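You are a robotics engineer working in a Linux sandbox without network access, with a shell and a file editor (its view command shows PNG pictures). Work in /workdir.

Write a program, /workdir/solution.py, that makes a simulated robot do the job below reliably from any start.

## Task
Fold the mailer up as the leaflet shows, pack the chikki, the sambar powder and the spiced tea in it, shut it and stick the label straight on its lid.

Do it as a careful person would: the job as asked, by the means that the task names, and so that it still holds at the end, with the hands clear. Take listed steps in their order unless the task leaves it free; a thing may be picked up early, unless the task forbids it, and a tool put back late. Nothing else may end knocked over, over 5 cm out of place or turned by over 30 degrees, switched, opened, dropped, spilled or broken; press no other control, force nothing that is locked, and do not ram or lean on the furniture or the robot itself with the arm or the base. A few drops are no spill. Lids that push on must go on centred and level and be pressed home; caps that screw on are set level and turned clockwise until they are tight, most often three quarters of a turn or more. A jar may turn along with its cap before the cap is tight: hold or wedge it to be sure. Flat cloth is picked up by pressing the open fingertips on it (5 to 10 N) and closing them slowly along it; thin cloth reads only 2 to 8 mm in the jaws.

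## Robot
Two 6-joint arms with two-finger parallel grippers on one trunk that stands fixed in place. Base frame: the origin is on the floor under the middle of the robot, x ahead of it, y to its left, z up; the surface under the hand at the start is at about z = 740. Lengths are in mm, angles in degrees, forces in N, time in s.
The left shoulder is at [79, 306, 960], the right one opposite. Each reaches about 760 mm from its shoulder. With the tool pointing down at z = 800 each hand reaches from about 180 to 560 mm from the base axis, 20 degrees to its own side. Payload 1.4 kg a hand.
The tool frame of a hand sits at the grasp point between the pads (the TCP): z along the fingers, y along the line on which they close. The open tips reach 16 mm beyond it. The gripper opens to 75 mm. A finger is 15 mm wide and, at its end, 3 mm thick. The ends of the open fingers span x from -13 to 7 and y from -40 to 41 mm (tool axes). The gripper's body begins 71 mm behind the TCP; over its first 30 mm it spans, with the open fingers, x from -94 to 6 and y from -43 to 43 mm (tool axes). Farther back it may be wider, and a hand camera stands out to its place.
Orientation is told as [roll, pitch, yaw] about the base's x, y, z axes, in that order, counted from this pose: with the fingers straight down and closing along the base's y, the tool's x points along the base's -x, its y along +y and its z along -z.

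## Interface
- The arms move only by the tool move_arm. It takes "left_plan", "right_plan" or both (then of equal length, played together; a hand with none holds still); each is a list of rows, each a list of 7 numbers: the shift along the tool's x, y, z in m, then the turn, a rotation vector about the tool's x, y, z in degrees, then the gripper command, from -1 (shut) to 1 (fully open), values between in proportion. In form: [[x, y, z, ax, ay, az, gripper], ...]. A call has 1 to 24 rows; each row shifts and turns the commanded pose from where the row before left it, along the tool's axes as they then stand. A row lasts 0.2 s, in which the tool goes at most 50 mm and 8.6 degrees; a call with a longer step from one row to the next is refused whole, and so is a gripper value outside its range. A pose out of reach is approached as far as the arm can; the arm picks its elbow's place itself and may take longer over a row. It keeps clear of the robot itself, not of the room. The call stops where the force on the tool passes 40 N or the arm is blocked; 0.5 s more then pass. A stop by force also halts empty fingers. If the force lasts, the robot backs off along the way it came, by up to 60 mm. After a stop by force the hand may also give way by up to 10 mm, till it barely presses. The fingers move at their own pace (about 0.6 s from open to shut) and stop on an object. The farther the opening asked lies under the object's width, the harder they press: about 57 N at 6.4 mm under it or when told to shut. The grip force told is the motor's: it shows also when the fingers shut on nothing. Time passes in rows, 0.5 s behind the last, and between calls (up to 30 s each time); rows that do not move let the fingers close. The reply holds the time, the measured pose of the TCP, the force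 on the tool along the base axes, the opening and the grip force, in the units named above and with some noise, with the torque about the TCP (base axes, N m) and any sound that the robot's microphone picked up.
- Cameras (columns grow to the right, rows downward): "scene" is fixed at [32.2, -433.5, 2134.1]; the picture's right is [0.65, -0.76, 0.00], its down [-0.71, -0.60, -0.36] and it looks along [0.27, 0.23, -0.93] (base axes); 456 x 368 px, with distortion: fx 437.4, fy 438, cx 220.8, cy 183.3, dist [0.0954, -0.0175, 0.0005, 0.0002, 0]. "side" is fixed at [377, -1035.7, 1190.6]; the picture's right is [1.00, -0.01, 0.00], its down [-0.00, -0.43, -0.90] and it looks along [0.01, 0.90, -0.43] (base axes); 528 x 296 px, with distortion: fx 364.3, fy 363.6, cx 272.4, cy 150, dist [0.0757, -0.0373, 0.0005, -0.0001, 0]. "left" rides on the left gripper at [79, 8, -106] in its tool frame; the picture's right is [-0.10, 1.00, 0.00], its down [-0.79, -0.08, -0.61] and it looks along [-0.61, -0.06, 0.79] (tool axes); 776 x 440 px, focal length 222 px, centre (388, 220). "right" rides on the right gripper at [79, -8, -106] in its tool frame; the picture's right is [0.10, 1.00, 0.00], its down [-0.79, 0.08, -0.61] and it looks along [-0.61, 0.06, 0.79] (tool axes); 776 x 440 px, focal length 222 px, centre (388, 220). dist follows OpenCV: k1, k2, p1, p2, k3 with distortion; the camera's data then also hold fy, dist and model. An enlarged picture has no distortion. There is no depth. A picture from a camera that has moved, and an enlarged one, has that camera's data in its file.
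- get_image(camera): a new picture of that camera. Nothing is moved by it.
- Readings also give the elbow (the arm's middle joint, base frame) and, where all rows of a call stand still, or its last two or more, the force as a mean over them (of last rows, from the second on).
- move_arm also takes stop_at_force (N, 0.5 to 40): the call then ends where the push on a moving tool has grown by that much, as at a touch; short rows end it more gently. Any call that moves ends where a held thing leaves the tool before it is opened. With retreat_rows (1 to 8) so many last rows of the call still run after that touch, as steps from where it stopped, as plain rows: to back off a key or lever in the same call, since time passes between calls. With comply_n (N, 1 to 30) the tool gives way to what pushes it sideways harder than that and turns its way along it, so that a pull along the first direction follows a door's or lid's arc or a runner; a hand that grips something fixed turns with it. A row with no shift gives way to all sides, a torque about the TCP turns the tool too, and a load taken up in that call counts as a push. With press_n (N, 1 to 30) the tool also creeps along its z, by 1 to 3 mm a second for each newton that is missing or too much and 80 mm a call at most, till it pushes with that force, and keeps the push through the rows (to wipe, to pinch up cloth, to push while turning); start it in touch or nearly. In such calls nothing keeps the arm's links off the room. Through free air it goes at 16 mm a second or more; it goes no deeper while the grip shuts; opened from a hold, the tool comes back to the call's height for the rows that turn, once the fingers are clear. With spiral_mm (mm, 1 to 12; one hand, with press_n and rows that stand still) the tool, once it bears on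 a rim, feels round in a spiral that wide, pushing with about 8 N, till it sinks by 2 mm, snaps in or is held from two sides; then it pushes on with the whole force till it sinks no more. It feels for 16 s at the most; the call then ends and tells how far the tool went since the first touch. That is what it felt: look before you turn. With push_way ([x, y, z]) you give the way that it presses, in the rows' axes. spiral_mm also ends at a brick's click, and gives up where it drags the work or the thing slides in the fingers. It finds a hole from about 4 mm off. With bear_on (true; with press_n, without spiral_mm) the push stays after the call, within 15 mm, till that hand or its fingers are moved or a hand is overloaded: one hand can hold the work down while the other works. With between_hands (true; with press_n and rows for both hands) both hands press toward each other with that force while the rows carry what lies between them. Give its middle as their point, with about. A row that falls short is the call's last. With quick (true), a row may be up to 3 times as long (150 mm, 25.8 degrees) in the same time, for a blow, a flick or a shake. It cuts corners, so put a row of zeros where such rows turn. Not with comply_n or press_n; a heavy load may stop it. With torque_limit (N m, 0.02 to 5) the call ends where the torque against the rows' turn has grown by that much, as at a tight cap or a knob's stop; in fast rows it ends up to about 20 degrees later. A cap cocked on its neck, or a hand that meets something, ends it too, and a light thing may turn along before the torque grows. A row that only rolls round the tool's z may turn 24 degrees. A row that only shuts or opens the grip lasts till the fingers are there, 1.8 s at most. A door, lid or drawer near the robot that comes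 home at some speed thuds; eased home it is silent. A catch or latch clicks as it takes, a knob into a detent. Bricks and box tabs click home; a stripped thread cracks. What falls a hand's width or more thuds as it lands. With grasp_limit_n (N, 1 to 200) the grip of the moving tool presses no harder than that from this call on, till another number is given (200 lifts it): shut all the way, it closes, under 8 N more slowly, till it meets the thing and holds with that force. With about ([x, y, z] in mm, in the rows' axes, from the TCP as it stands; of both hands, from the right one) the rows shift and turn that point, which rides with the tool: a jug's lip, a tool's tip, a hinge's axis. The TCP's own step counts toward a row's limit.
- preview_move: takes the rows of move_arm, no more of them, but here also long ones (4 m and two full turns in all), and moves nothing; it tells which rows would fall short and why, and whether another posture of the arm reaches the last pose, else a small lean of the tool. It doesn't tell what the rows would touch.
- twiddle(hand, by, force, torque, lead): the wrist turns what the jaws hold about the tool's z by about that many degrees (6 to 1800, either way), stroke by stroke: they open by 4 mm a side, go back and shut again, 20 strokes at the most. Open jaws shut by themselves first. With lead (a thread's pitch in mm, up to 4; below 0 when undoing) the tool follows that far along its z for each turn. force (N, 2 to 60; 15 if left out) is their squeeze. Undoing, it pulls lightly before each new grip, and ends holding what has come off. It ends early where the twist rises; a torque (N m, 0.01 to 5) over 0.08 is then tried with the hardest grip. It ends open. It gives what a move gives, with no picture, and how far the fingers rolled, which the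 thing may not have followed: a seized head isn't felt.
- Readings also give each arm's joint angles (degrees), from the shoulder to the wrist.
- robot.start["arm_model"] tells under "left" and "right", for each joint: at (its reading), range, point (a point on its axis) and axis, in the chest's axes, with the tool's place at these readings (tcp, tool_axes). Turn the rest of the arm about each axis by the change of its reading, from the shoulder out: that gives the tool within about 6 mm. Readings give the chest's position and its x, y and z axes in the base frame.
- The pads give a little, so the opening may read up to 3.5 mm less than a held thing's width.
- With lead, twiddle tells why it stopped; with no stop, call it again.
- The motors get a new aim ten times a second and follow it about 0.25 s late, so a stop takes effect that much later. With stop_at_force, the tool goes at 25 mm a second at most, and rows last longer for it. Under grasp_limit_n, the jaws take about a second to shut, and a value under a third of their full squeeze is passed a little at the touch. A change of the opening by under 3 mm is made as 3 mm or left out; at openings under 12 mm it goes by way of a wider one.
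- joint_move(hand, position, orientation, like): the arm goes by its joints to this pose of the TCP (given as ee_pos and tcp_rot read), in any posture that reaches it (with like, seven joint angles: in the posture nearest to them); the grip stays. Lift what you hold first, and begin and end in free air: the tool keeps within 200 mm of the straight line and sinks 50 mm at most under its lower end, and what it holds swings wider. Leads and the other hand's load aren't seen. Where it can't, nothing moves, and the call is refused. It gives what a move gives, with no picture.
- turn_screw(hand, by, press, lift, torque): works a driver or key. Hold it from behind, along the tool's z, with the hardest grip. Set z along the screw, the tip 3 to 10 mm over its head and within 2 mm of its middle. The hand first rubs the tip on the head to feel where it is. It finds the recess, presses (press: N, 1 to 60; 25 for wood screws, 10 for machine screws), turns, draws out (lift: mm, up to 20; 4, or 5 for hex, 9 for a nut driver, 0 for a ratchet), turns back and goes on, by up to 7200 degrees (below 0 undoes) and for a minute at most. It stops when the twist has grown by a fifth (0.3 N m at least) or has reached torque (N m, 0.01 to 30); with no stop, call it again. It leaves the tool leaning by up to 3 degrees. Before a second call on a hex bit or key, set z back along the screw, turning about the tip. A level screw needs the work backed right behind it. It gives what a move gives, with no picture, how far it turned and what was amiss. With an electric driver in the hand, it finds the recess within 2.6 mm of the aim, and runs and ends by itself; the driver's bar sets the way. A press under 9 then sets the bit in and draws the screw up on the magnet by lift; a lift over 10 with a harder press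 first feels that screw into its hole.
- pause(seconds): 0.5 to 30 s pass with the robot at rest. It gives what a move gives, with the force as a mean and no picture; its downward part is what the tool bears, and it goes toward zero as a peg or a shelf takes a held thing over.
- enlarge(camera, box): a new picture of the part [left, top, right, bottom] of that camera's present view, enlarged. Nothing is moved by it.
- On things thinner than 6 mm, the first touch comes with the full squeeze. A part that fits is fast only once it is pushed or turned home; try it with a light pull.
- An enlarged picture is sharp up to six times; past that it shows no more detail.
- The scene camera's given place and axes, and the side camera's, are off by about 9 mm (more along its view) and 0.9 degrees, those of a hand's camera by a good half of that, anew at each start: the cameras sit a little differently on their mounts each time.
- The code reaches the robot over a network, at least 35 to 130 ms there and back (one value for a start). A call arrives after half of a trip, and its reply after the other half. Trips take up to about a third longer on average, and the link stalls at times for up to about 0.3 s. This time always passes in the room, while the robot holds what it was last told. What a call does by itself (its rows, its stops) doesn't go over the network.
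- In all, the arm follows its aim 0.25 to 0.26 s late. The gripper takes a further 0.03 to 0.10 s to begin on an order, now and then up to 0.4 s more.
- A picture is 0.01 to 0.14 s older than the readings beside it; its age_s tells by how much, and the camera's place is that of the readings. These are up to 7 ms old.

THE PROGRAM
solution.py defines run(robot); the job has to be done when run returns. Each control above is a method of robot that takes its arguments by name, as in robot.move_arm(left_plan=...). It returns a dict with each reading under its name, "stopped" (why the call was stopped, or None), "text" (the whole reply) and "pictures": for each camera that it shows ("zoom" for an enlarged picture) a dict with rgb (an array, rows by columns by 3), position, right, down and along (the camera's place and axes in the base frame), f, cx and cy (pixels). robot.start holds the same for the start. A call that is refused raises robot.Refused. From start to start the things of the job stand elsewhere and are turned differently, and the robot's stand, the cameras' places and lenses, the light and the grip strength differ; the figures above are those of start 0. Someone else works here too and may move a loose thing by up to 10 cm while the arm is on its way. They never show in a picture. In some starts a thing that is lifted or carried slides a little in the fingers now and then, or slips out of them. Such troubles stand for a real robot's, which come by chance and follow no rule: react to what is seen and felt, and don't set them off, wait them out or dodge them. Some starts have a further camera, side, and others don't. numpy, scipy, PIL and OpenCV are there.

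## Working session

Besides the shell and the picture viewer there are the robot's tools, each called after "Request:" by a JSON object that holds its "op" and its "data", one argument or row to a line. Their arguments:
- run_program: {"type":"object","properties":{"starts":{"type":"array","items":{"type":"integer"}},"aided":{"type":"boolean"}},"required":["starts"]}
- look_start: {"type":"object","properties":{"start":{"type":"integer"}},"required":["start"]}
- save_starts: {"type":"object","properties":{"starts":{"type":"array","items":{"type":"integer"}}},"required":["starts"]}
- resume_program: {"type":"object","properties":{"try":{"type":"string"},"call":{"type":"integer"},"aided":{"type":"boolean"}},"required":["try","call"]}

Start 0 reads:
clock: 0.0
left_ee_pos: [302.3, 387.5, 952.8]
left_tcp_rot: [0.6, 0.5, 0.0]
left_wrist_force: [-0.3, 1.2, 0.5]
left_ft_torque: [-0.02, 0.03, -0.04]
left_finger_gap: 75.0
left_grip_force: 0.1
left_joint angles: [-16.6, 6.5, 0.0, 104.0, 69.8, 90.7, -16.6]
left_elbow: [108.0, 314.1, 1222.1]
right_ee_pos: [304.5, -313.2, 955.2]
right_tcp_rot: [0.3, -0.1, 0.5]
right_wrist_force: [-0.4, 0.5, 0.1]
right_ft_torque: [-0.02, 0.04, 0.01]
right_finger_gap: 75.0
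right_grip_force: 0.1
right_joint angles: [-2.7, 3.8, 0.0, 106.3, 69.8, 89.7, -3.2]
right_elbow: [98.1, -302.1, 1222.9]
chest position: [-0.1, 0.0, 960.1]
chest axes: [[1.0, 0.0, 0.0], [0.0, 1.0, 0.0], [0.0, 0.0, 1.0]]
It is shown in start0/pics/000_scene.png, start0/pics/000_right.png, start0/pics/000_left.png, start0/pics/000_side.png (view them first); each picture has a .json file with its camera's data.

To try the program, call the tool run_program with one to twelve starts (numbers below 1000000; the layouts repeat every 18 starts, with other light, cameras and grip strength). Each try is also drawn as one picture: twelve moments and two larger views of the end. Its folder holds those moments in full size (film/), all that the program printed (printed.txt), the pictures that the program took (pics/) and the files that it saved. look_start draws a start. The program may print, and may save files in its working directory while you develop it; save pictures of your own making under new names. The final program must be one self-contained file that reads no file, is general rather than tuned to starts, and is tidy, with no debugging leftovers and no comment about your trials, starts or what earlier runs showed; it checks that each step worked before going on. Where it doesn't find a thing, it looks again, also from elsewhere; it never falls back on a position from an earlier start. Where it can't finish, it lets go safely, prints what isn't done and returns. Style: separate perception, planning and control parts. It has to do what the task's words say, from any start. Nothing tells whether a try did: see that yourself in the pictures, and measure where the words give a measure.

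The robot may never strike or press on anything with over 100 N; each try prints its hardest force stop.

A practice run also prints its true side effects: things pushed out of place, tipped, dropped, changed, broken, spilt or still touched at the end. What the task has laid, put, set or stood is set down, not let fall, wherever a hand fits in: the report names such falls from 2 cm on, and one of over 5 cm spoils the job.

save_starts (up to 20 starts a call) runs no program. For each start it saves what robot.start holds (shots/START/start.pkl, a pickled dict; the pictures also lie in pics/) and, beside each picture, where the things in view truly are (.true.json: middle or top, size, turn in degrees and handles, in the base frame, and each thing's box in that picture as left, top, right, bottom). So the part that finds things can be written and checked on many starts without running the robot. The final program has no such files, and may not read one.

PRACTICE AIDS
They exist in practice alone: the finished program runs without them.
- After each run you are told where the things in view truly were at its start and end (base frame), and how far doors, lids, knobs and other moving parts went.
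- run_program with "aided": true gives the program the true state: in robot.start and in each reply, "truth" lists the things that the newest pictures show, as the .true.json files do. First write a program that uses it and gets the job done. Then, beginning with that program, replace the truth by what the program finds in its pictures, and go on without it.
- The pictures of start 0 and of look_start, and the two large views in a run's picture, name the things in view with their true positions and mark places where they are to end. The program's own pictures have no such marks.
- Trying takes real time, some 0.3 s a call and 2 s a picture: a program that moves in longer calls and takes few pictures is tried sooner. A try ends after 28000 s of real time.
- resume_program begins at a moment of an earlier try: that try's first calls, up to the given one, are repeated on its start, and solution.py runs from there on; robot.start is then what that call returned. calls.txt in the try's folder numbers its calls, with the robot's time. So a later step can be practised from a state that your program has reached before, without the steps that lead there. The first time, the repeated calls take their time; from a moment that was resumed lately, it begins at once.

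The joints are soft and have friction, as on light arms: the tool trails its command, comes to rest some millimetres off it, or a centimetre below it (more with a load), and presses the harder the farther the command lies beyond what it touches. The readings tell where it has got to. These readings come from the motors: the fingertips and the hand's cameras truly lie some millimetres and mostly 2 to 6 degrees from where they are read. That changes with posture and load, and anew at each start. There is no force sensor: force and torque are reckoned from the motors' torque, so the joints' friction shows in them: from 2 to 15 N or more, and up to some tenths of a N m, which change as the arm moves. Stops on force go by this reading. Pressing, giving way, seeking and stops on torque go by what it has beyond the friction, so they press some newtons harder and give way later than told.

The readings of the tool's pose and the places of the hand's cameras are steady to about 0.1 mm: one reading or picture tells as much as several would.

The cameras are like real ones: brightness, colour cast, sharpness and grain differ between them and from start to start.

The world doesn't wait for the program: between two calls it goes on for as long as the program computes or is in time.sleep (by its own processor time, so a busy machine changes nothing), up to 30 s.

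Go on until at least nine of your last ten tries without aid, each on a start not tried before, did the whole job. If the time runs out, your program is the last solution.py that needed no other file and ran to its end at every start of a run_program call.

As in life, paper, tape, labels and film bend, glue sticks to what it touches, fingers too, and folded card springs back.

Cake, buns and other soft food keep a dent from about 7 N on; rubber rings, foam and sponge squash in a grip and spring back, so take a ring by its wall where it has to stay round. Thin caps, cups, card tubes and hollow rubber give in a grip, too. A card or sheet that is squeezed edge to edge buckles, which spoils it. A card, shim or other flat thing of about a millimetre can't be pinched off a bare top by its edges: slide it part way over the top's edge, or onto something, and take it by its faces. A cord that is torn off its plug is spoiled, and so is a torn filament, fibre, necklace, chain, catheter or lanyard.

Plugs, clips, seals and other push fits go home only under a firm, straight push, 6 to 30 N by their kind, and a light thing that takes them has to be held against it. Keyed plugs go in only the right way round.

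```bash
cd /workdir; ls -laR . | head -50; cat start0/pics/*.json; nproc; free -g; python3 -V; pip list 2>/dev/null
```

```text
.:
total 16
drwxr-xr-x  4 agent agent 4096 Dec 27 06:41 .
drwxr-xr-x 22 root  root  4096 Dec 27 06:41 ..
drwxr-xr-x  2 agent agent 4096 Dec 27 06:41 pics
drwxr-xr-x  3 agent agent 4096 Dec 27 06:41 start0

./pics:
total 8
drwxr-xr-x 2 agent agent 4096 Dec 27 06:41 .
drwxr-xr-x 4 agent agent 4096 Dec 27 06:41 ..

./start0:
total 12
drwxr-xr-x 3 agent agent 4096 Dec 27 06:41 .
drwxr-xr-x 4 agent agent 4096 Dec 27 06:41 ..
drwxr-xr-x 2 agent agent 4096 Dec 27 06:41 pics

./start0/pics:
total 1468
drwxr-xr-x 2 agent agent   4096 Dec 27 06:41 .
drwxr-xr-x 3 agent agent   4096 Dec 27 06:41 ..
-rw-r--r-- 1 agent agent    197 Jan  1  1970 000_left.json
-rw-r--r-- 1 agent agent 409975 Jan  1  1970 000_left.png
-rw-r--r-- 1 agent agent    196 Jan  1  1970 000_right.json
-rw-r--r-- 1 agent agent 568413 Jan  1  1970 000_right.png
-rw-r--r-- 1 agent agent    271 Jan  1  1970 000_scene.json
-rw-r--r-- 1 agent agent 250706 Jan  1  1970 000_scene.png
-rw-r--r-- 1 agent agent    277 Jan  1  1970 000_side.json
-rw-r--r-- 1 agent agent 240208 Jan  1  1970 000_side.png
{"position": [224.3, 393.5, 1059.5], "right": [0.0964, 0.9953, 0.0102], "down": [0.7922, -0.0829, 0.6046], "along": [0.6026, -0.0501, -0.7964], "f": 221.6, "cx": 388.0, "cy": 220.0, "age_s": 0.037}{"position": [225.3, -322.3, 1060.4], "right": [-0.1059, 0.9943, 0.0047], "down": [0.7845, 0.0806, 0.615], "along": [0.6111, 0.0687, -0.7886], "f": 221.6, "cx": 388.0, "cy": 220.0, "age_s": 0.051}{"position": [32.2, -433.5, 2134.1], "right": [0.6465, -0.763, 0.0], "down": [-0.7127, -0.6039, -0.357], "along": [0.2724, 0.2308, -0.9341], "f": 437.4, "cx": 220.8, "cy": 183.3, "fy": 438.0, "dist": [0.0954, -0.0175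, 0.0005, 0.0002, 0], "model": "radial", "age_s": 0.07}{"position": [377.0, -1035.7, 1190.6], "right": [0.9999, -0.0103, 0.0], "down": [-0.0044, -0.4255, -0.9049], "along": [0.0094, 0.9049, -0.4256], "f": 364.3, "cx": 272.4, "cy": 150.0, "fy": 363.6, "dist": [0.0757, -0.0373, 0.0005, -0.0001, 0], "model": "radial", "age_s": 0.079}2
               total        used        free      shared  buff/cache   available
Mem:               3           0           3           0           0           3
Swap:              0           0           0
Python 3.13.15
```

View /workdir/start0/pics/000_scene.png

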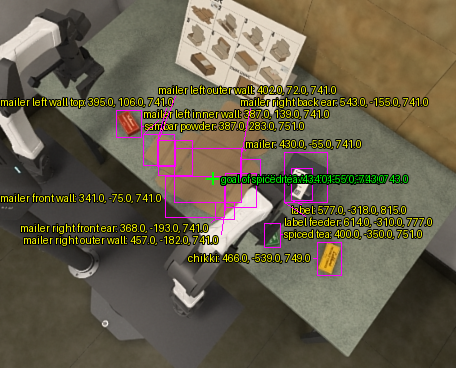

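View /workdir/start0/pics/000_right.png

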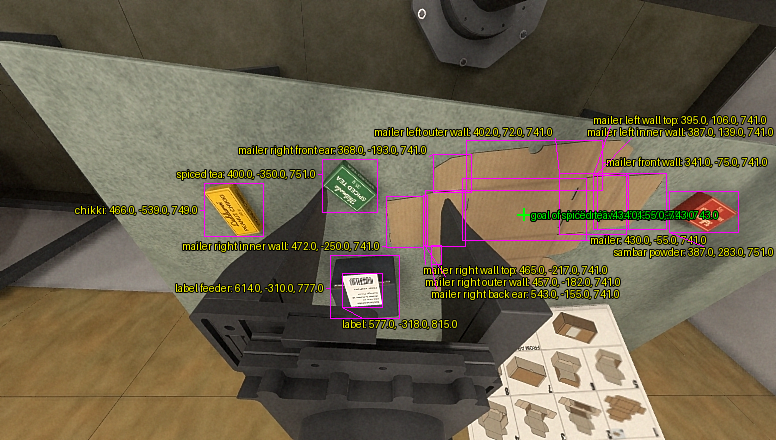

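View /workdir/start0/pics/000_left.png

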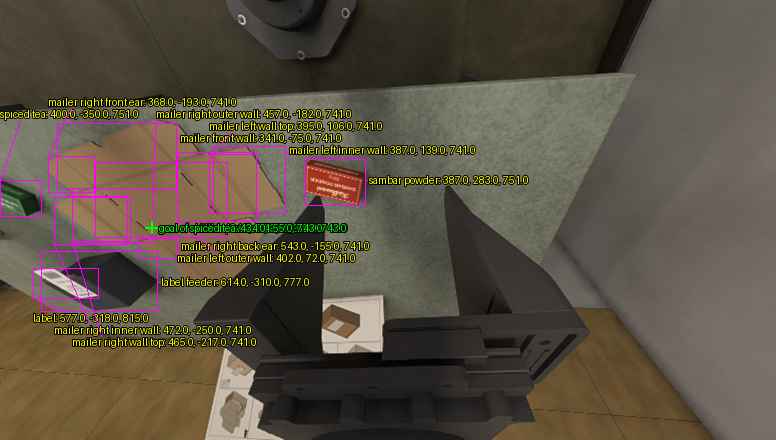

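View /workdir/start0/pics/000_side.png

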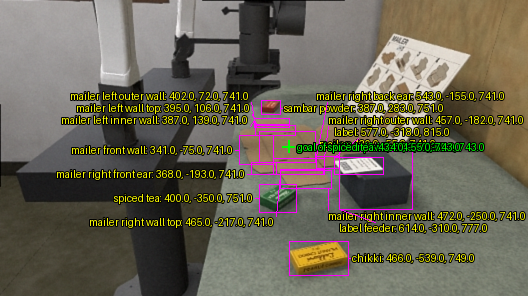

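Request:
{"op": "save_starts", "data": {
  "starts": [0,1,2,3,4,5,6,7,8,9,10,11,12,13,14,15,16,17]
}}

```text
shots/0: start.pkl, pics/000_scene.true.json, pics/000_right.true.json, pics/000_left.true.json, pics/000_side.true.json
shots/1: start.pkl, pics/000_scene.true.json, pics/000_right.true.json, pics/000_left.true.json, pics/000_side.true.json
shots/2: start.pkl, pics/000_scene.true.json, pics/000_right.true.json, pics/000_left.true.json, pics/000_side.true.json
shots/3: start.pkl, pics/000_scene.true.json, pics/000_right.true.json, pics/000_left.true.json, pics/000_side.true.json
shots/4: start.pkl, pics/000_scene.true.json, pics/000_right.true.json, pics/000_left.true.json, pics/000_side.true.json
shots/5: start.pkl, pics/000_scene.true.json, pics/000_right.true.json, pics/000_left.true.json, pics/000_side.true.json
shots/6: start.pkl, pics/000_scene.true.json, pics/000_right.true.json, pics/000_left.true.json, pics/000_side.true.json
shots/7: start.pkl, pics/000_scene.true.json, pics/000_right.true.json, pics/000_left.true.json, pics/000_side.true.json
shots/8: start.pkl, pics/000_scene.true.json, pics/000_right.true.json, pics/000_left.true.json, pics/000_side.true.json
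shots/9: start.pkl, pics/000_scene.true.json, pics/000_right.true.json, pics/000_left.true.json, pics/000_side.true.json
shots/10: start.pkl, pics/000_scene.true.json, pics/000_right.true.json, pics/000_left.true.json, pics/000_side.true.json
shots/11: start.pkl, pics/000_scene.true.json, pics/000_right.true.json, pics/000_left.true.json, pics/000_side.true.json
shots/12: start.pkl, pics/000_scene.true.json, pics/000_right.true.json, pics/000_left.true.json, pics/000_side.true.json
shots/13: start.pkl, pics/000_scene.true.json, pics/000_right.true.json, pics/000_left.true.json, pics/000_side.true.json
shots/14: start.pkl, pics/000_scene.true.json, pics/000_right.true.json, pics/000_left.true.json, pics/000_side.true.json
shots/15: start.pkl, pics/000_scene.true.json, pics/000_right.true.json, pics/000_left.true.json, pics/000_side.true.json
shots/16: start.pkl, pics/000_scene.true.json, pics/000_right.true.json, pics/000_left.true.json, pics/000_side.true.json
shots/17: start.pkl, pics/000_scene.true.json, pics/000_right.true.json, pics/000_left.true.json, pics/000_side.true.json
```

```bash
cd /workdir; ls -R shots | head -40; python3 -c "import numpy, scipy, PIL, cv2; print(numpy.__version__, scipy.__version__, PIL.__version__, cv2.__version__)"; python3 -c "import matplotlib"; python3 -c "import mujoco"; python3 -c "import numba"; which gcc g++
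```

```text
shots:
0
1
10
11
12
13
14
15
16
17
2
3
4
5
6
7
8
9

shots/0:
pics
start.pkl

shots/0/pics:
000_left.json
000_left.png
000_left.true.json
000_right.json
000_right.png
000_right.true.json
000_scene.json
000_scene.png
000_scene.true.json
000_side.json
000_side.png
000_side.true.json

shots/1:
pics
2.3.5 1.16.1 12.3.0 4.12.0Traceback (most recent call last):
  File "<string>", line 1, in <module>
    import matplotlib
ModuleNotFoundError: No module named 'matplotlib'
Traceback (most recent call last):
  File "<string>", line 1, in <module>
    import numba
ModuleNotFoundError: No module named 'numba'
which: no gcc in (/usr/local/sbin:/usr/local/bin:/usr/sbin:/usr/bin:/sbin:/bin)
which: no g++ in (/usr/local/sbin:/usr/local/bin:/usr/sbin:/usr/bin:/sbin:/bin)
```

```bash
cd /workdir; python3 -c "
import json,pickle
for t in json.load(open('shots/0/pics/000_scene.true.json')): print(t)
d=pickle.load(open('shots/0/start.pkl','rb'))
for k,v in d.items():
    if k=='pictures':
        for c,p in v.items(): print(c,{a:(b if a!='rgb' else b.shape) for a,b in p.items()})
    else: print(k,':',v)
"; cat shots/0/pics/000_right.true.json | head -c 1500
```

```text
time_s
things
stopped : None
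text : clock: 0.0
left_ee_pos: [302.3, 387.5, 952.8]
left_tcp_rot: [0.6, 0.5, 0.0]
left_wrist_force: [-0.3, 1.2, 0.5]
left_ft_torque: [-0.02, 0.03, -0.04]
left_finger_gap: 75.0
left_grip_force: 0.1
left_joint angles: [-16.6, 6.5, 0.0, 104.0, 69.8, 90.7, -16.6]
left_elbow: [108.0, 314.1, 1222.1]
right_ee_pos: [304.5, -313.2, 955.2]
right_tcp_rot: [0.3, -0.1, 0.5]
right_wrist_force: [-0.4, 0.5, 0.1]
right_ft_torque: [-0.02, 0.04, 0.01]
right_finger_gap: 75.0
right_grip_force: 0.1
right_joint angles: [-2.7, 3.8, 0.0, 106.3, 69.8, 89.7, -3.2]
right_elbow: [98.1, -302.1, 1222.9]
chest position: [-0.1, 0.0, 960.1]
chest axes: [[1.0, 0.0, 0.0], [0.0, 1.0, 0.0], [0.0, 0.0, 1.0]]
clock : 0.0
left_ee_pos : [302.3, 387.5, 952.8]
left_tcp_rot : [0.6, 0.5, 0.0]
left_wrist_force : [-0.3, 1.2, 0.5]
left_ft_torque : [-0.02, 0.03, -0.04]
left_finger_gap : 75.0
left_grip_force : 0.1
left_joint angles : [-16.6, 6.5, 0.0, 104.0, 69.8, 90.7, -16.6]
left_elbow : [108.0, 314.1, 1222.1]
right_ee_pos : [304.5, -313.2, 955.2]
right_tcp_rot : [0.3, -0.1, 0.5]
right_wrist_force : [-0.4, 0.5, 0.1]
right_ft_torque : [-0.02, 0.04, 0.01]
right_finger_gap : 75.0
right_grip_force : 0.1
right_joint angles : [-2.7, 3.8, 0.0, 106.3, 69.8, 89.7, -3.2]
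right_elbow : [98.1, -302.1, 1222.9]
chest position : [-0.1, 0.0, 960.1]
chest axes : [[1.0, 0.0, 0.0], [0.0, 1.0, 0.0], [0.0, 0.0, 1.0]]
scene {'position': array([  32.2, -433.5, 2134.1]), 'right': array([ 0.6465, -0.763 ,  0.    ]), 'down': array([-0.7127, -0.6039, -0.357 ]), 'along': array([ 0.2724,  0.2308, -0.9341]), 'f': 437.4, 'cx': 220.8, 'cy': 183.3, 'fy': 438.0, 'dist': array([ 0.0954, -0.0175,  0.0005,  0.0002,  0.    ]), 'model': 'radial', 'age_s': 0.07, 'rgb': (368, 456, 3)}
right {'position': array([ 225.3, -322.3, 1060.4]), 'right': array([-0.1059,  0.9943,  0.0047]), 'down': array([0.7845, 0.0806, 0.615 ]), 'along': array([ 0.6111,  0.0687, -0.7886]), 'f': 221.6, 'cx': 388.0, 'cy': 220.0, 'age_s': 0.051, 'rgb': (440, 776, 3)}
left {'position': array([ 224.3,  393.5, 1059.5]), 'right': array([0.0964, 0.9953, 0.0102]), 'down': array([ 0.7922, -0.0829,  0.6046]), 'along': array([ 0.6026, -0.0501, -0.7964]), 'f': 221.6, 'cx': 388.0, 'cy': 220.0, 'age_s': 0.037, 'rgb': (440, 776, 3)}
side {'position': array([  377. , -1035.7,  1190.6]), 'right': array([ 0.9999, -0.0103,  0.    ]), 'down': array([-0.0044, -0.4255, -0.9049]), 'along': array([ 0.0094,  0.9049, -0.4256]), 'f': 364.3, 'cx': 272.4, 'cy': 150.0, 'fy': 363.6, 'dist': array([ 0.0757, -0.0373,  0.0005, -0.0001,  0.    ]), 'model': 'radial', 'age_s': 0.079, 'rgb': (296, 528, 3)}
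arm_model : {'left': {'at': [-16.6, 6.54, 0.0, 104.02, 69.77, 90.72, -16.57], 'range': [[-148.0, 173.0], [-88.0, 118.0], [0.0, 0.0], [2.0, 175.0], [-88.0, 88.0], [2.0, 178.0], [-118.0, 118.0]], 'point': [[60.0, 300.0, -40.9], [79.2, 305.7, 0.0], [79.2, 305.7, 0.0], [108.0, 314.3, 262.3], [348.0, 385.8, 232.4], [385.5, 397.0, 158.2], [347.3, 386.1, 123.2]], 'axis': [[0.0, 0.0, -1.0], [-0.2856, 0.9583, 0.0], [0.0, 0.0, 0.0], [-0.2856, 0.9583, 0.0], [-0.2856, 0.9583, 0.0], [0.9583, 0.2856, -0.0057], [0.009, -0.0104, 0.9999]], 'slides': [False, False, False, False, False, False, False], 'tcp': [302.1, 387.4, -7.4], 'tool_axes': [[-1.0, -0.0005, 0.009], [-0.0004, 0.9999, 0.0104], [-0.009, 0.0104, -0.9999]]}, 'right': {'at': [-2.71, 3.83, 0.0, 106.26, 69.79, 89.72, -3.16], 'range': [[-148.0, 173.0], [-88.0, 118.0], [0.0, 0.0], [2.0, 175.0], [-88.0, 88.0], [2.0, 178.0], [-118.0, 118.0]], 'point': [[60.0, -300.0, -40.9], [80.0, -300.9, 0.0], [80.0, -300.9, 0.0], [97.6, -301.8, 263.4], [348.0, -313.6, 235.6], [387.6, -315.5, 161.7], [348.3, -313.5, 126.3]], 'axis': [[0.0, 0.0, 1.0], [0.0473, 0.9989, 0.0], [0.0, 0.0, 0.0], [0.0473, 0.9989, 0.0], [0.0473, 0.9989, 0.0], [-0.9989, 0.0473, -0.002], [0.0023, 0.0047, -1.0]], 'slides': [False, False, False, False, False, False, False], 'tcp': [304.5, -313.2, -4.8], 'tool_axes': [[-1.0, -0.0079, -0.0023], [-0.0079, 1.0, 0.0047], [0.0023, 0.0047, -1.0]]}}
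{"time_s": 0.0, "things": [{"name": "mailer", "centre": [430.0, -55.0, 741.0], "size": [196.0, 118.0, 3.0], "yaw": -78.0, "tilt": 0, "foot_top_z": [740.0, 743.0], "box": [462, 178, 586, 240]}, {"name": "chikki", "centre": [466.0, -539.0, 749.0], "size": [90.0, 42.0, 18.0], "yaw": -163.0, "tilt": 0, "foot_top_z": [740.0, 758.0], "box": [204, 183, 263, 236]}, {"name": "mailer inside", "top": [434.0, -55.0, 743.0], "size": [152.0, 91.0], "yaw": -78.0}, {"name": "sambar powder", "centre": [387.0, 283.0, 751.0], "size": [85.0, 48.0, 22.0], "yaw": -107.0, "tilt": 0, "foot_top_z": [740.0, 762.0], "box": [669, 191, 738, 232]}, {"name": "spiced tea", "centre": [400.0, -350.0, 751.0], "size": [70.0, 48.0, 22.0], "yaw": -130.0, "tilt": 0, "foot_top_z": [740.0, 762.0], "box": [322, 159, 377, 212]}, {"name": "label", "centre": [577.0, -318.0, 815.0], "size": [60.0, 90.0, 0.0], "yaw": -78.0, "tilt": 0, "foot_top_z": [814.0, 816.0], "box": [342, 273, 382, 307]}, {"name": "mailer right front ear", "centre": [368.0, -193.0, 741.0], "handles": [[377.0, -212.0, 741.0]], "moves": "turns", "axis": [-0.98, -0.21, 0.0], "pivot": [361.0, -168.0, 741.0], "now": -0.0, "shut_open": [90.0, 0.0], "box": [433, 154, 471, 192]}, {"name": "mailer right inner wall", "centre": [472.0, -250.0, 741.0], "handles": [[477.0, -273.0, 741.0]], "moves": "turns", "axis": [-0.98, -0.21, 0.0], "pivot": [465.0, -220.0, 741.0], "now": 0.0, "shut_open": [90.0, 0.0], "box": [386, 196, 423, 247]}, {"name": "mailer right wall 
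```

View /workdir/shots/0/pics/000_right.png

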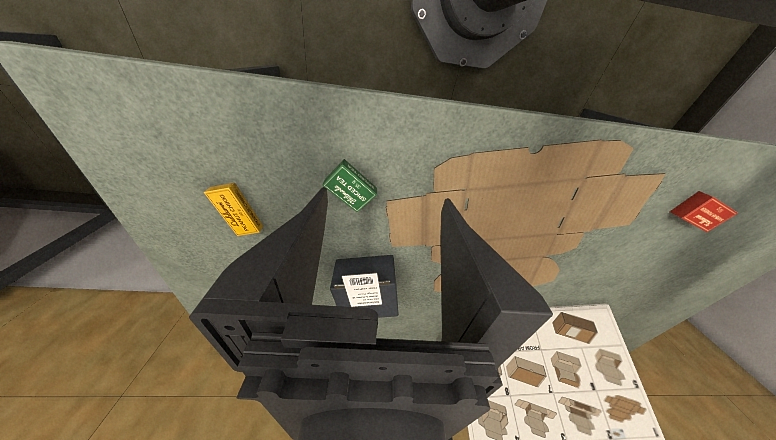

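```bash
cd /workdir; python3 -c "
import json,pickle
seen={}
for c in ['scene','right','left','side']:
  for t in json.load(open('shots/0/pics/000_%s.true.json'%c))['things']:
    t.pop('box',None); seen[t['name']]=t
for t in seen.values(): print(t)
print()
import os
for s in range(18):
  seen={}
  for c in ['scene','right','left','side']:
    f='shots/%d/pics/000_%s.true.json'%(s,c)
    if not os.path.exists(f): continue
    for t in json.load(open(f))['things']:
      t.pop('box',None); seen[t['name']]=t
  print(s, os.path.exists('shots/%d/pics/000_side.png'%s))
  for n,t in seen.items():
    if 'size' in t: print('   ',n,t.get('centre',t.get('top')),t['size'],t.get('yaw'))
"
```

```text
{'name': 'mailer', 'centre': [430.0, -55.0, 741.0], 'size': [196.0, 118.0, 3.0], 'yaw': -78.0, 'tilt': 0, 'foot_top_z': [740.0, 743.0]}
{'name': 'chikki', 'centre': [466.0, -539.0, 749.0], 'size': [90.0, 42.0, 18.0], 'yaw': -163.0, 'tilt': 0, 'foot_top_z': [740.0, 758.0]}
{'name': 'mailer inside', 'top': [434.0, -55.0, 743.0], 'size': [152.0, 91.0], 'yaw': -78.0}
{'name': 'sambar powder', 'centre': [387.0, 283.0, 751.0], 'size': [85.0, 48.0, 22.0], 'yaw': -107.0, 'tilt': 0, 'foot_top_z': [740.0, 762.0]}
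{'name': 'spiced tea', 'centre': [400.0, -350.0, 751.0], 'size': [70.0, 48.0, 22.0], 'yaw': -130.0, 'tilt': 0, 'foot_top_z': [740.0, 762.0]}
{'name': 'label', 'centre': [577.0, -318.0, 815.0], 'size': [60.0, 90.0, 0.0], 'yaw': -78.0, 'tilt': 0, 'foot_top_z': [814.0, 816.0]}
{'name': 'mailer right front ear', 'centre': [368.0, -193.0, 741.0], 'handles': [[377.0, -212.0, 741.0]], 'moves': 'turns', 'axis': [-0.98, -0.21, 0.0], 'pivot': [361.0, -168.0, 741.0], 'now': -0.0, 'shut_open': [90.0, 0.0]}
{'name': 'mailer right inner wall', 'centre': [472.0, -250.0, 741.0], 'handles': [[477.0, -273.0, 741.0]], 'moves': 'turns', 'axis': [-0.98, -0.21, 0.0], 'pivot': [465.0, -220.0, 741.0], 'now': 0.0, 'shut_open': [90.0, 0.0]}
{'name': 'mailer right wall top', 'centre': [465.0, -217.0, 741.0], 'moves': 'turns', 'axis': [-0.98, -0.21, 0.0], 'pivot': [464.0, -213.0, 741.0], 'now': 0.0, 'shut_open': [90.0, 0.0]}
{'name': 'mailer right outer wall', 'centre': [457.0, -182.0, 741.0], 'moves': 'turns', 'axis': [-0.98, -0.21, 0.0], 'pivot': [451.0, -152.0, 741.0], 'now': -0.0, 'shut_open': [90.0, 0.0]}
{'name': 'mailer front wall', 'centre': [341.0, -75.0, 741.0], 'moves': 'turns', 'axis': [-0.21, 0.98, 0.0], 'pivot': [372.0, -68.0, 741.0], 'now': 0.0, 'shut_open': [90.0, 0.0]}
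{'name': 'mailer left inner wall', 'centre': [387.0, 139.0, 741.0], 'handles': [[382.0, 162.0, 741.0]], 'moves': 'turns', 'axis': [0.98, 0.21, 0.0], 'pivot': [394.0, 109.0, 741.0], 'now': 0.0, 'shut_open': [90.0, 0.0]}
{'name': 'mailer right back ear', 'centre': [543.0, -155.0, 741.0], 'handles': [[543.0, -176.0, 741.0]], 'moves': 'turns', 'axis': [-0.98, -0.21, 0.0], 'pivot': [539.0, -129.0, 741.0], 'now': 0.0, 'shut_open': [90.0, 0.0]}
{'name': 'mailer left wall top', 'centre': [395.0, 106.0, 741.0], 'moves': 'turns', 'axis': [0.98, 0.21, 0.0], 'pivot': [395.0, 102.0, 741.0], 'now': 0.0, 'shut_open': [90.0, 0.0]}
{'name': 'label feeder', 'centre': [614.0, -310.0, 777.0], 'size': [120.0, 118.0, 75.0], 'yaw': -78.0, 'tilt': 0, 'foot_top_z': [740.0, 815.0]}
{'name': 'mailer left outer wall', 'centre': [402.0, 72.0, 741.0], 'moves': 'turns', 'axis': [0.98, 0.21, 0.0], 'pivot': [409.0, 41.0, 741.0], 'now': -0.0, 'shut_open': [90.0, 0.0]}

0 True
    mailer [430.0, -55.0, 741.0] [196.0, 118.0, 3.0] -78.0
    chikki [466.0, -539.0, 749.0] [90.0, 42.0, 18.0] -163.0
    mailer inside [434.0, -55.0, 743.0] [152.0, 91.0] -78.0
    sambar powder [387.0, 283.0, 751.0] [85.0, 48.0, 22.0] -107.0
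    spiced tea [400.0, -350.0, 751.0] [70.0, 48.0, 22.0] -130.0
    label [577.0, -318.0, 815.0] [60.0, 90.0, 0.0] -78.0
    label feeder [614.0, -310.0, 777.0] [120.0, 118.0, 75.0] -78.0
1 True
    mailer [424.0, -67.0, 741.0] [196.0, 118.0, 3.0] -70.0
    chikki [374.0, -493.0, 749.0] [90.0, 42.0, 18.0] -108.0
    mailer inside [428.0, -66.0, 743.0] [152.0, 91.0] -70.0
    sambar powder [593.0, 218.0, 751.0] [85.0, 48.0, 22.0] 149.0
    spiced tea [491.0, -373.0, 751.0] [70.0, 48.0, 22.0] -46.0
    label [601.0, -313.0, 815.0] [60.0, 90.0, 0.0] -73.0
2 True
    mailer [270.0, 41.0, 741.0] [196.0, 118.0, 3.0] -51.0
    chikki [422.0, -293.0, 749.0] [90.0, 42.0, 18.0] -40.0
    mailer inside [273.0, 43.0, 743.0] [152.0, 91.0] -51.0
    sambar powder [458.0, 418.0, 751.0] [85.0, 48.0, 22.0] -103.0
    spiced tea [253.0, -197.0, 751.0] [70.0, 48.0, 22.0] -26.0
    label [540.0, -245.0, 815.0] [60.0, 90.0, 0.0] -72.0
3 True
    mailer [389.0, -1.0, 741.0] [196.0, 118.0, 3.0] -39.0
    chikki [419.0, -432.0, 749.0] [90.0, 42.0, 18.0] -17.0
    mailer inside [391.0, 2.0, 743.0] [152.0, 91.0] -39.0
    sambar powder [328.0, 332.0, 751.0] [85.0, 48.0, 22.0] 81.0
    spiced tea [372.0, -272.0, 751.0] [70.0, 48.0, 22.0] -99.0
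    label [561.0, -347.0, 815.0] [60.0, 90.0, 0.0] -82.0
4 True
    mailer [424.0, 96.0, 741.0] [196.0, 118.0, 3.0] -89.0
    chikki [410.0, -355.0, 749.0] [90.0, 42.0, 18.0] -132.0
    mailer inside [428.0, 96.0, 743.0] [152.0, 91.0] -89.0
    sambar powder [544.0, 401.0, 751.0] [85.0, 48.0, 22.0] -81.0
    spiced tea [351.0, -229.0, 751.0] [70.0, 48.0, 22.0] -136.0
    label [558.0, -235.0, 815.0] [60.0, 90.0, 0.0] -80.0
    label feeder [595.0, -228.0, 777.0] [120.0, 118.0, 75.0] -80.0
5 True
    mailer [373.0, 136.0, 741.0] [196.0, 118.0, 3.0] -107.0
    chikki [305.0, -264.0, 749.0] [90.0, 42.0, 18.0] 180.0
    mailer inside [377.0, 135.0, 743.0] [152.0, 91.0] -107.0
    sambar powder [371.0, 499.0, 751.0] [85.0, 48.0, 22.0] -101.0
    spiced tea [342.0, -162.0, 751.0] [70.0, 48.0, 22.0] 143.0
    label [550.0, -161.0, 815.0] [60.0, 90.0, 0.0] -65.0
6 True
    mailer [399.0, 138.0, 741.0] [196.0, 118.0, 3.0] -125.0
    chikki [264.0, -294.0, 749.0] [90.0, 42.0, 18.0] 94.0
    mailer inside [403.0, 136.0, 743.0] [152.0, 91.0] -125.0
    sambar powder [282.0, 369.0, 751.0] [85.0, 48.0, 22.0] -91.0
    spiced tea [569.0, -153.0, 751.0] [70.0, 48.0, 22.0] -112.0
    label [417.0, -302.0, 815.0] [60.0, 90.0, 0.0] -82.0
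    label feeder [455.0, -297.0, 777.0] [120.0, 118.0, 75.0] -82.0
7 True
    mailer [401.0, 96.0, 741.0] [196.0, 118.0, 3.0] -104.0
    chikki [601.0, -348.0, 749.0] [90.0, 42.0, 18.0] -152.0
    mailer inside [405.0, 95.0, 743.0] [152.0, 91.0] -104.0
    sambar powder [580.0, 301.0, 751.0] [85.0, 48.0, 22.0] -51.0
    spiced tea [480.0, -154.0, 751.0] [70.0, 48.0, 22.0] -28.0
    label [569.0, -173.0, 815.0] [60.0, 90.0, 0.0] -84.0
8 True
    mailer [387.0, -25.0, 741.0] [196.0, 118.0, 3.0] -71.0
    chikki [401.0, -484.0, 749.0] [90.0, 42.0, 18.0] 68.0
    mailer inside [391.0, -23.0, 743.0] [152.0, 91.0] -71.0
    sambar powder [386.0, 279.0, 751.0] [85.0, 48.0, 22.0] -55.0
    spiced tea [585.0, -240.0, 751.0] [70.0, 48.0, 22.0] -62.0
    label [551.0, -395.0, 815.0] [60.0, 90.0, 0.0] -90.0
9 True
    mailer [360.0, 124.0, 741.0] [196.0, 118.0, 3.0] -100.0
    chikki [529.0, -251.0, 749.0] [90.0, 42.0, 18.0] -88.0
    mailer inside [364.0, 123.0, 743.0] [152.0, 91.0] -100.0
    sambar powder [586.0, 450.0, 751.0] [85.0, 48.0, 22.0] 4.0
    spiced tea [407.0, -238.0, 751.0] [70.0, 48.0, 22.0] 9.0
    label [595.0, -59.0, 815.0] [60.0, 90.0, 0.0] -125.0
10 True
    mailer [391.0, -20.0, 741.0] [196.0, 118.0, 3.0] -73.0
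    chikki [373.0, -516.0, 749.0] [90.0, 42.0, 18.0] -139.0
    mailer inside [395.0, -19.0, 743.0] [152.0, 91.0] -73.0
    sambar powder [370.0, 331.0, 751.0] [85.0, 48.0, 22.0] 179.0
    spiced tea [294.0, -304.0, 751.0] [70.0, 48.0, 22.0] -154.0
    label [545.0, -311.0, 815.0] [60.0, 90.0, 0.0] -74.0
    label feeder [581.0, -300.0, 777.0] [120.0, 118.0, 75.0] -74.0
11 True
    mailer [364.0, 174.0, 741.0] [196.0, 118.0, 3.0] -95.0
    chikki [455.0, -329.0, 749.0] [90.0, 42.0, 18.0] -60.0
    mailer inside [368.0, 173.0, 743.0] [152.0, 91.0] -95.0
    sambar powder [303.0, 474.0, 751.0] [85.0, 48.0, 22.0] 44.0
    spiced tea [362.0, -221.0, 751.0] [70.0, 48.0, 22.0] -166.0
    label [531.0, -184.0, 815.0] [60.0, 90.0, 0.0] -98.0
    label feeder [569.0, -189.0, 777.0] [120.0, 118.0, 75.0] -98.0
12 True
    mailer [461.0, 86.0, 741.0] [196.0, 118.0, 3.0] 27.0
    chikki [450.0, -237.0, 749.0] [90.0, 42.0, 18.0] -107.0
    mailer inside [459.0, 89.0, 743.0] [152.0, 91.0] 27.0
    sambar powder [554.0, 445.0, 751.0] [85.0, 48.0, 22.0] 28.0
    spiced tea [365.0, -136.0, 751.0] [70.0, 48.0, 22.0] 0.0
    label [530.0, -211.0, 815.0] [60.0, 90.0, 0.0] -99.0
13 True
    mailer [480.0, 123.0, 741.0] [196.0, 118.0, 3.0] -80.0
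    chikki [467.0, -385.0, 749.0] [90.0, 42.0, 18.0] -79.0
    mailer inside [484.0, 123.0, 743.0] [152.0, 91.0] -80.0
    sambar powder [532.0, 389.0, 751.0] [85.0, 48.0, 22.0] 172.0
    spiced tea [414.0, -177.0, 751.0] [70.0, 48.0, 22.0] 25.0
    label [672.0, -214.0, 815.0] [60.0, 90.0, 0.0] -94.0
14 True
    mailer [255.0, 18.0, 741.0] [196.0, 118.0, 3.0] -88.0
    chikki [308.0, -394.0, 749.0] [90.0, 42.0, 18.0] 10.0
    mailer inside [259.0, 18.0, 743.0] [152.0, 91.0] -88.0
    sambar powder [368.0, 337.0, 751.0] [85.0, 48.0, 22.0] 66.0
    spiced tea [561.0, -397.0, 751.0] [70.0, 48.0, 22.0] -14.0
    label [422.0, -241.0, 815.0] [60.0, 90.0, 0.0] -110.0
    label feeder [458.0, -254.0, 777.0] [120.0, 118.0, 75.0] -110.0
15 True
    mailer [444.0, 128.0, 741.0] [196.0, 118.0, 3.0] -117.0
    chikki [377.0, -312.0, 749.0] [90.0, 42.0, 18.0] 164.0
    mailer inside [448.0, 127.0, 743.0] [152.0, 91.0] -117.0
    sambar powder [583.0, 437.0, 751.0] [85.0, 48.0, 22.0] -77.0
    spiced tea [447.0, -220.0, 751.0] [70.0, 48.0, 22.0] 79.0
    label [679.0, -191.0, 815.0] [60.0, 90.0, 0.0] -108.0
16 True
    mailer [331.0, 86.0, 741.0] [196.0, 118.0, 3.0] -53.0
    chikki [584.0, -456.0, 749.0] [90.0, 42.0, 18.0] 71.0
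    mailer inside [335.0, 88.0, 743.0] [152.0, 91.0] -53.0
    sambar powder [335.0, 400.0, 751.0] [85.0, 48.0, 22.0] 62.0
    spiced tea [352.0, -316.0, 751.0] [70.0, 48.0, 22.0] -145.0
    label [495.0, -246.0, 815.0] [60.0, 90.0, 0.0] -94.0
    label feeder [533.0, -248.0, 777.0] [120.0, 118.0, 75.0] -94.0
17 True
    mailer [362.0, 86.0, 741.0] [196.0, 118.0, 3.0] -88.0
    chikki [309.0, -382.0, 749.0] [90.0, 42.0, 18.0] -14.0
    mailer inside [366.0, 86.0, 743.0] [152.0, 91.0] -88.0
    sambar powder [442.0, 472.0, 751.0] [85.0, 48.0, 22.0] 53.0
    spiced tea [512.0, -350.0, 751.0] [70.0, 48.0, 22.0] -102.0
    label [502.0, -132.0, 815.0] [60.0, 90.0, 0.0] -121.0
```

```bash
cd /workdir; mkdir -p viz dev; python3 -c "
from PIL import Image, ImageDraw
ims=[Image.open('shots/%d/pics/000_scene.png'%s).convert('RGB') for s in range(18)]
print([i.size for i in ims])
W,H=456,368
for k in range(2):
    m=Image.new('RGB',(W*3,H*3))
    for i in range(9):
        im=ims[k*9+i].copy(); ImageDraw.Draw(im).text((5,5),str(k*9+i),fill=(255,255,0))
        m.paste(im,((i%3)*W,(i//3)*H))
    m.save('viz/scenes%d.png'%k)
"
```

```text
[(456, 368), (456, 368), (456, 368), (456, 368), (456, 368), (456, 368), (456, 368), (456, 368), (456, 368), (456, 368), (456, 368), (456, 368), (456, 368), (456, 368), (456, 368), (456, 368), (456, 368), (456, 368)]
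```

View /workdir/viz/scenes0.png

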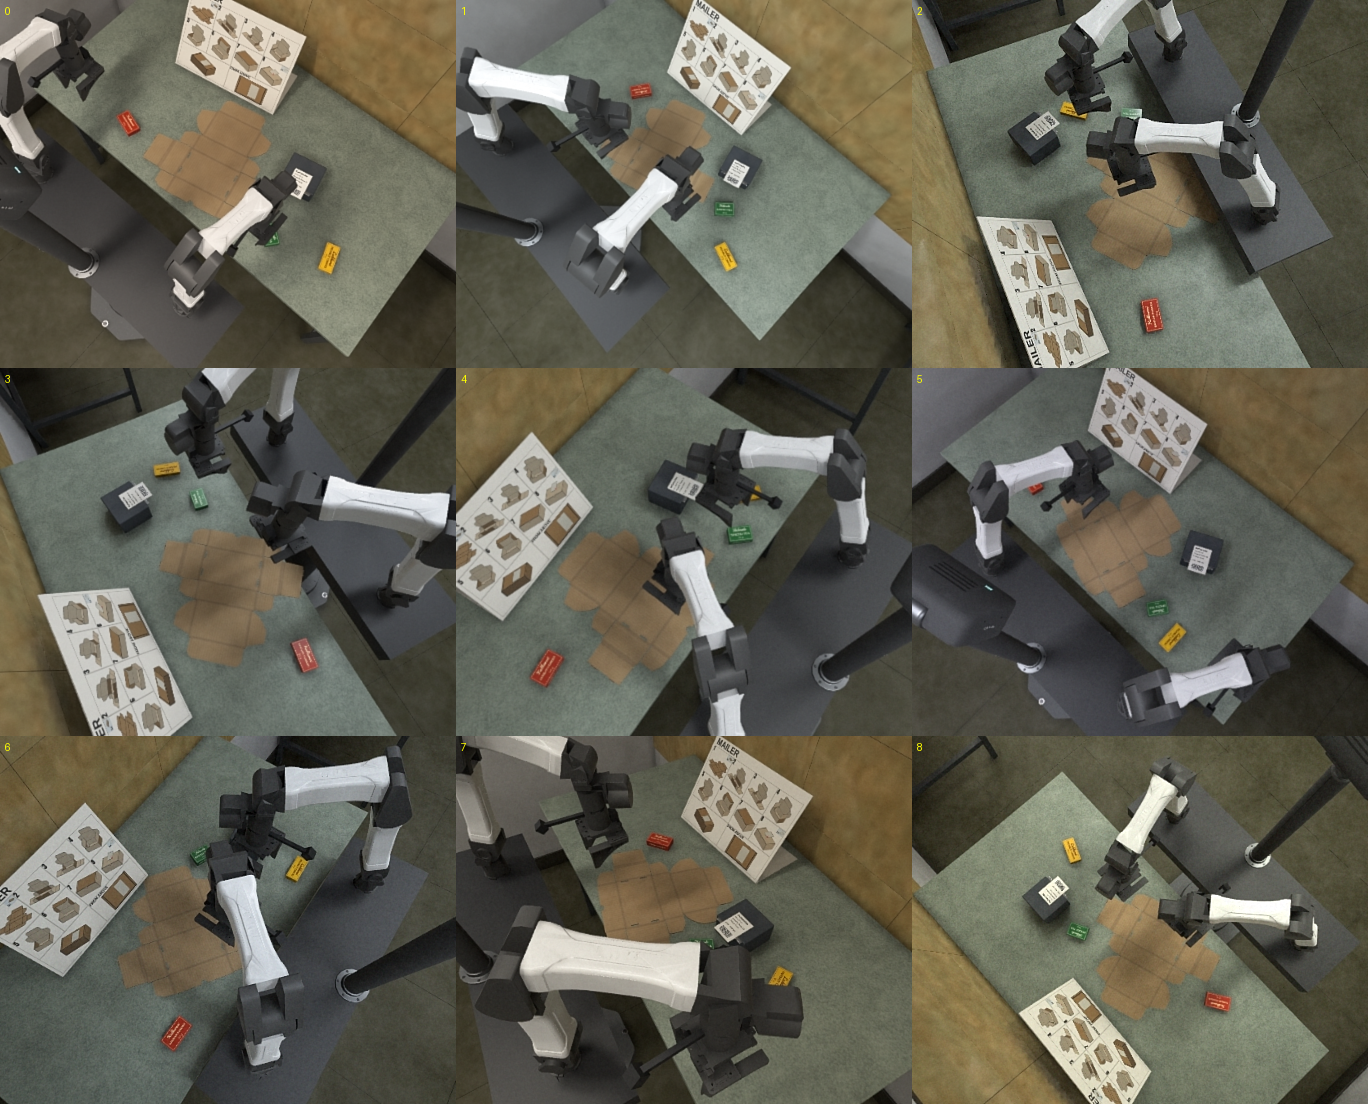

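View /workdir/viz/scenes1.png

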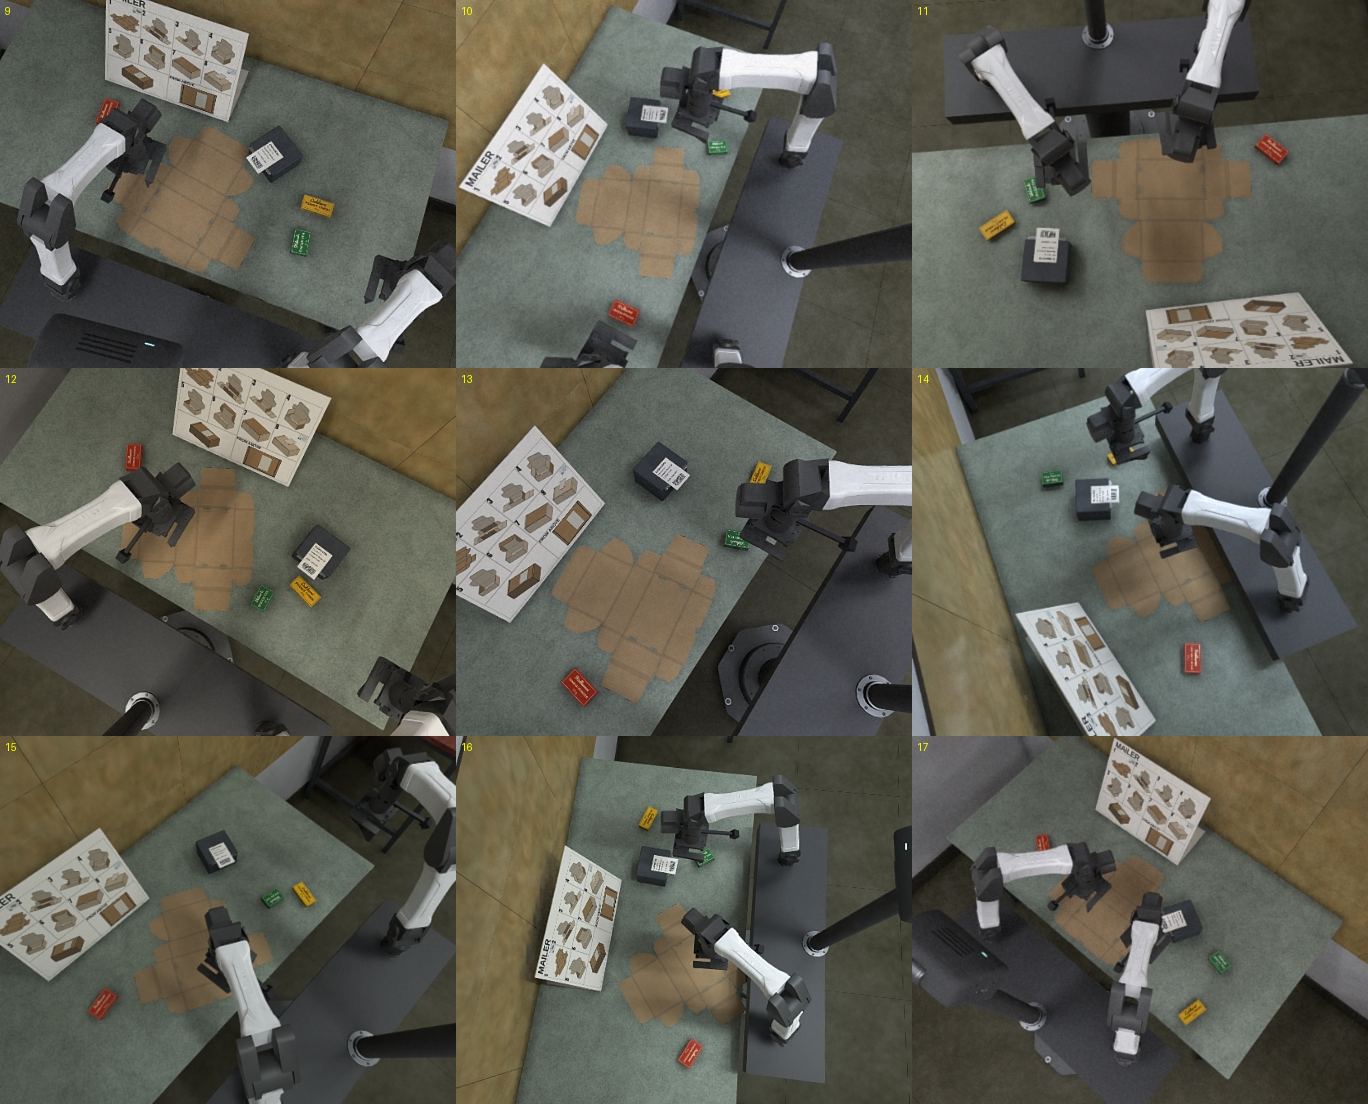

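```bash
cd /workdir; cat > solution.py <<'EOF'
def run(robot):
    r = robot.enlarge(camera="scene", box=[100, 0, 255, 125])
    print(r["text"])
    for b in ([100,5,180,70],[170,15,250,80],[100,50,180,115],[170,65,250,130]):
        r = robot.enlarge(camera="scene", box=b)
    r = robot.enlarge(camera="scene", box=[100, 120, 300, 280])
    print({k:(v if k!='rgb' else v.shape) for k,v in r["pictures"]["zoom"].items()})
    print([a for a in dir(robot) if not a.startswith('_')])
EOF
```

```text
(no output)
```

Request:
{"op": "run_program", "data": {
  "starts": [9]
}}

```text
start 9: the program ran to its end; ended at 1 s after 6 calls; force stops 0; side effects: none; picture: runs/002_start9/film.png
truly, at the start (base frame, mm): mailer middle [360.0, 124.0, 741.0], turned -100.0 degrees; chikki middle [529.0, -251.0, 749.0], turned -88.0 degrees; mailer inside top [364.0, 123.0, 743.0], turned -100.0 degrees; sambar powder middle [586.0, 450.0, 751.0], turned 4.0 degrees; spiced tea middle [407.0, -238.0, 751.0], turned 9.0 degrees; label middle [595.0, -59.0, 815.0], turned -125.0 degrees; mailer left outer wall middle [381.0, 252.0, 741.0], turned to 0.0 degrees (shut 90.0, open 0.0); mailer left wall top middle [387.0, 286.0, 741.0], turned to -0.0 degrees (shut 90.0, open 0.0); mailer left front ear middle [292.0, 258.0, 741.0], turned to 0.0 degrees (shut 90.0, open 0.0); mailer left inner wall middle [393.0, 320.0, 741.0], turned to 0.0 degrees (shut 90.0, open 0.0); mailer left back ear middle [468.0, 228.0, 741.0], turned to 0.0 degrees (shut 90.0, open 0.0); mailer front wall middle [271.0, 138.0, 741.0], turned to 0.0 degrees (shut 90.0, open 0.0); mailer back wall middle [449.0, 109.0, 741.0], turned to -0.0 degrees (shut 90.0, open 0.0);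 mailer left lid wing middle [556.0, 203.0, 741.0], turned to 0.0 degrees (shut 90.0, open 0.0); mailer lid middle [537.0, 94.0, 741.0], turned to -0.0 degrees (shut 90.0, open 0.0); mailer right outer wall middle [338.0, -5.0, 742.0], turned to 0.0 degrees (shut 90.0, open 0.0)
truly, at the end (base frame, mm): mailer middle [360.0, 124.0, 741.0], turned -100.0 degrees; chikki middle [529.0, -251.0, 749.0], turned -88.0 degrees; mailer inside top [364.0, 123.0, 743.0], turned -100.0 degrees; sambar powder middle [586.0, 450.0, 751.0], turned 4.0 degrees; spiced tea middle [407.0, -238.0, 751.0], turned 9.0 degrees; label middle [595.0, -59.0, 815.0], turned -125.0 degrees; mailer left outer wall middle [381.0, 252.0, 741.0], turned to 0.0 degrees (shut 90.0, open 0.0); mailer left wall top middle [387.0, 286.0, 741.0], turned to -0.0 degrees (shut 90.0, open 0.0); mailer left front ear middle [292.0, 258.0, 741.0], turned to 0.0 degrees (shut 90.0, open 0.0); mailer left inner wall middle [393.0, 320.0, 741.0], turned to 0.0 degrees (shut 90.0, open 0.0); mailer left back ear middle [468.0, 228.0, 741.0], turned to 0.0 degrees (shut 90.0, open 0.0); mailer front wall middle [271.0, 138.0, 741.0], turned to 0.0 degrees (shut 90.0, open 0.0); mailer back wall middle [449.0, 109.0, 741.0], turned to -0.0 degrees (shut 90.0, open 0.0); mailer left lid wing middle [556.0, 203.0, 741.0], turned to 0.0 degrees (shut 90.0, open 0.0); mailer lid middle [537.0, 94.0, 741.0], turned to -0.0 degrees (shut 90.0, open 0.0); mailer right outer wall middle [338.0, -5.0, 742.0], turned to 0.0 degrees (shut 90.0, open 0.0)
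truly, parts that move: mailer left outer wall turns from 90 (shut) to 0 (open) degrees: 0 at the start, 0 to 0 on the way, 0 at the end; mailer left wall top turns from 90 (shut) to 0 (open) degrees: -0 at the start, -0 to -0 on the way, -0 at the end; mailer left front ear turns from 90 (shut) to 0 (open) degrees: 0 at the start, 0 to 0 on the way, 0 at the end; mailer left inner wall turns from 90 (shut) to 0 (open) degrees: 0 at the start, 0 to 0 on the way, 0 at the end; mailer left back ear turns from 90 (shut) to 0 (open) degrees: 0 at the start, 0 to 0 on the way, 0 at the end; mailer front wall turns from 90 (shut) to 0 (open) degrees: 0 at the start, 0 to 0 on the way, 0 at the end; mailer back wall turns from 90 (shut) to 0 (open) degrees: -0 at the start, -0 to -0 on the way, -0 at the end; mailer left lid wing turns from 90 (shut) to 0 (open) degrees: 0 at the start, 0 to 0 on the way, 0 at the end
2.96 times; it has an f, cx and cy of its own
{'position': array([  60. , -125.2, 2190.1]), 'right': array([ 0.3577, -0.9339,  0.    ]), 'down': array([-0.8897, -0.3408, -0.3037]), 'along': array([ 0.2836,  0.1086, -0.9528]), 'f': 1151.1, 'cx': 275.0, 'cy': 148.3, 'age_s': 0.045, 'rgb': (373, 456, 3)}
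['Refused', 'start']
```

```bash
cd /workdir; ls -R runs/002_start9; cat runs/002_start9/printed.txt runs/002_start9/calls.txt; python3 -c "
from PIL import Image
import glob
fs=sorted(glob.glob('runs/002_start9/pics/*zoom*.png'))
ims=[Image.open(f).convert('RGB') for f in fs]
print([i.size for i in ims])
m=Image.new('RGB',(1400,1140))
for i in range(4):
    m.paste(ims[1+i].resize((700,570),Image.LANCZOS),((i%2)*700,(i//2)*570))
m.save('viz/leaf.png')
"
```

```text
runs/002_start9:
calls.txt
film
film.png
pics
printed.txt
solution.py

runs/002_start9/film:
00_0s.png
01_0s.png
02_0s.png
03_0s.png
04_0s.png
05_0s.png
06_1s.png
07_1s.png
08_1s.png
09_1s.png
10_1s.png
11_1s.png

runs/002_start9/pics:
000_left.json
000_left.png
000_right.json
000_right.png
000_scene.json
000_scene.png
000_side.json
000_side.png
001_zoom.json
001_zoom.png
002_zoom.json
002_zoom.png
003_zoom.json
003_zoom.png
004_zoom.json
004_zoom.png
005_zoom.json
005_zoom.png
006_zoom.json
006_zoom.png
2.96 times; it has an f, cx and cy of its own
{'position': array([  60. , -125.2, 2190.1]), 'right': array([ 0.3577, -0.9339,  0.    ]), 'down': array([-0.8897, -0.3408, -0.3037]), 'along': array([ 0.2836,  0.1086, -0.9528]), 'f': 1151.1, 'cx': 275.0, 'cy': 148.3, 'age_s': 0.045, 'rgb': (373, 456, 3)}
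['Refused', 'start']
1 0.1 s enlarge
2 0.5 s enlarge
3 0.6 s enlarge
4 0.7 s enlarge
5 0.9 s enlarge
6 1.1 s enlarge
[(456, 373), (456, 373), (456, 373), (456, 373), (456, 373), (456, 373)]
```

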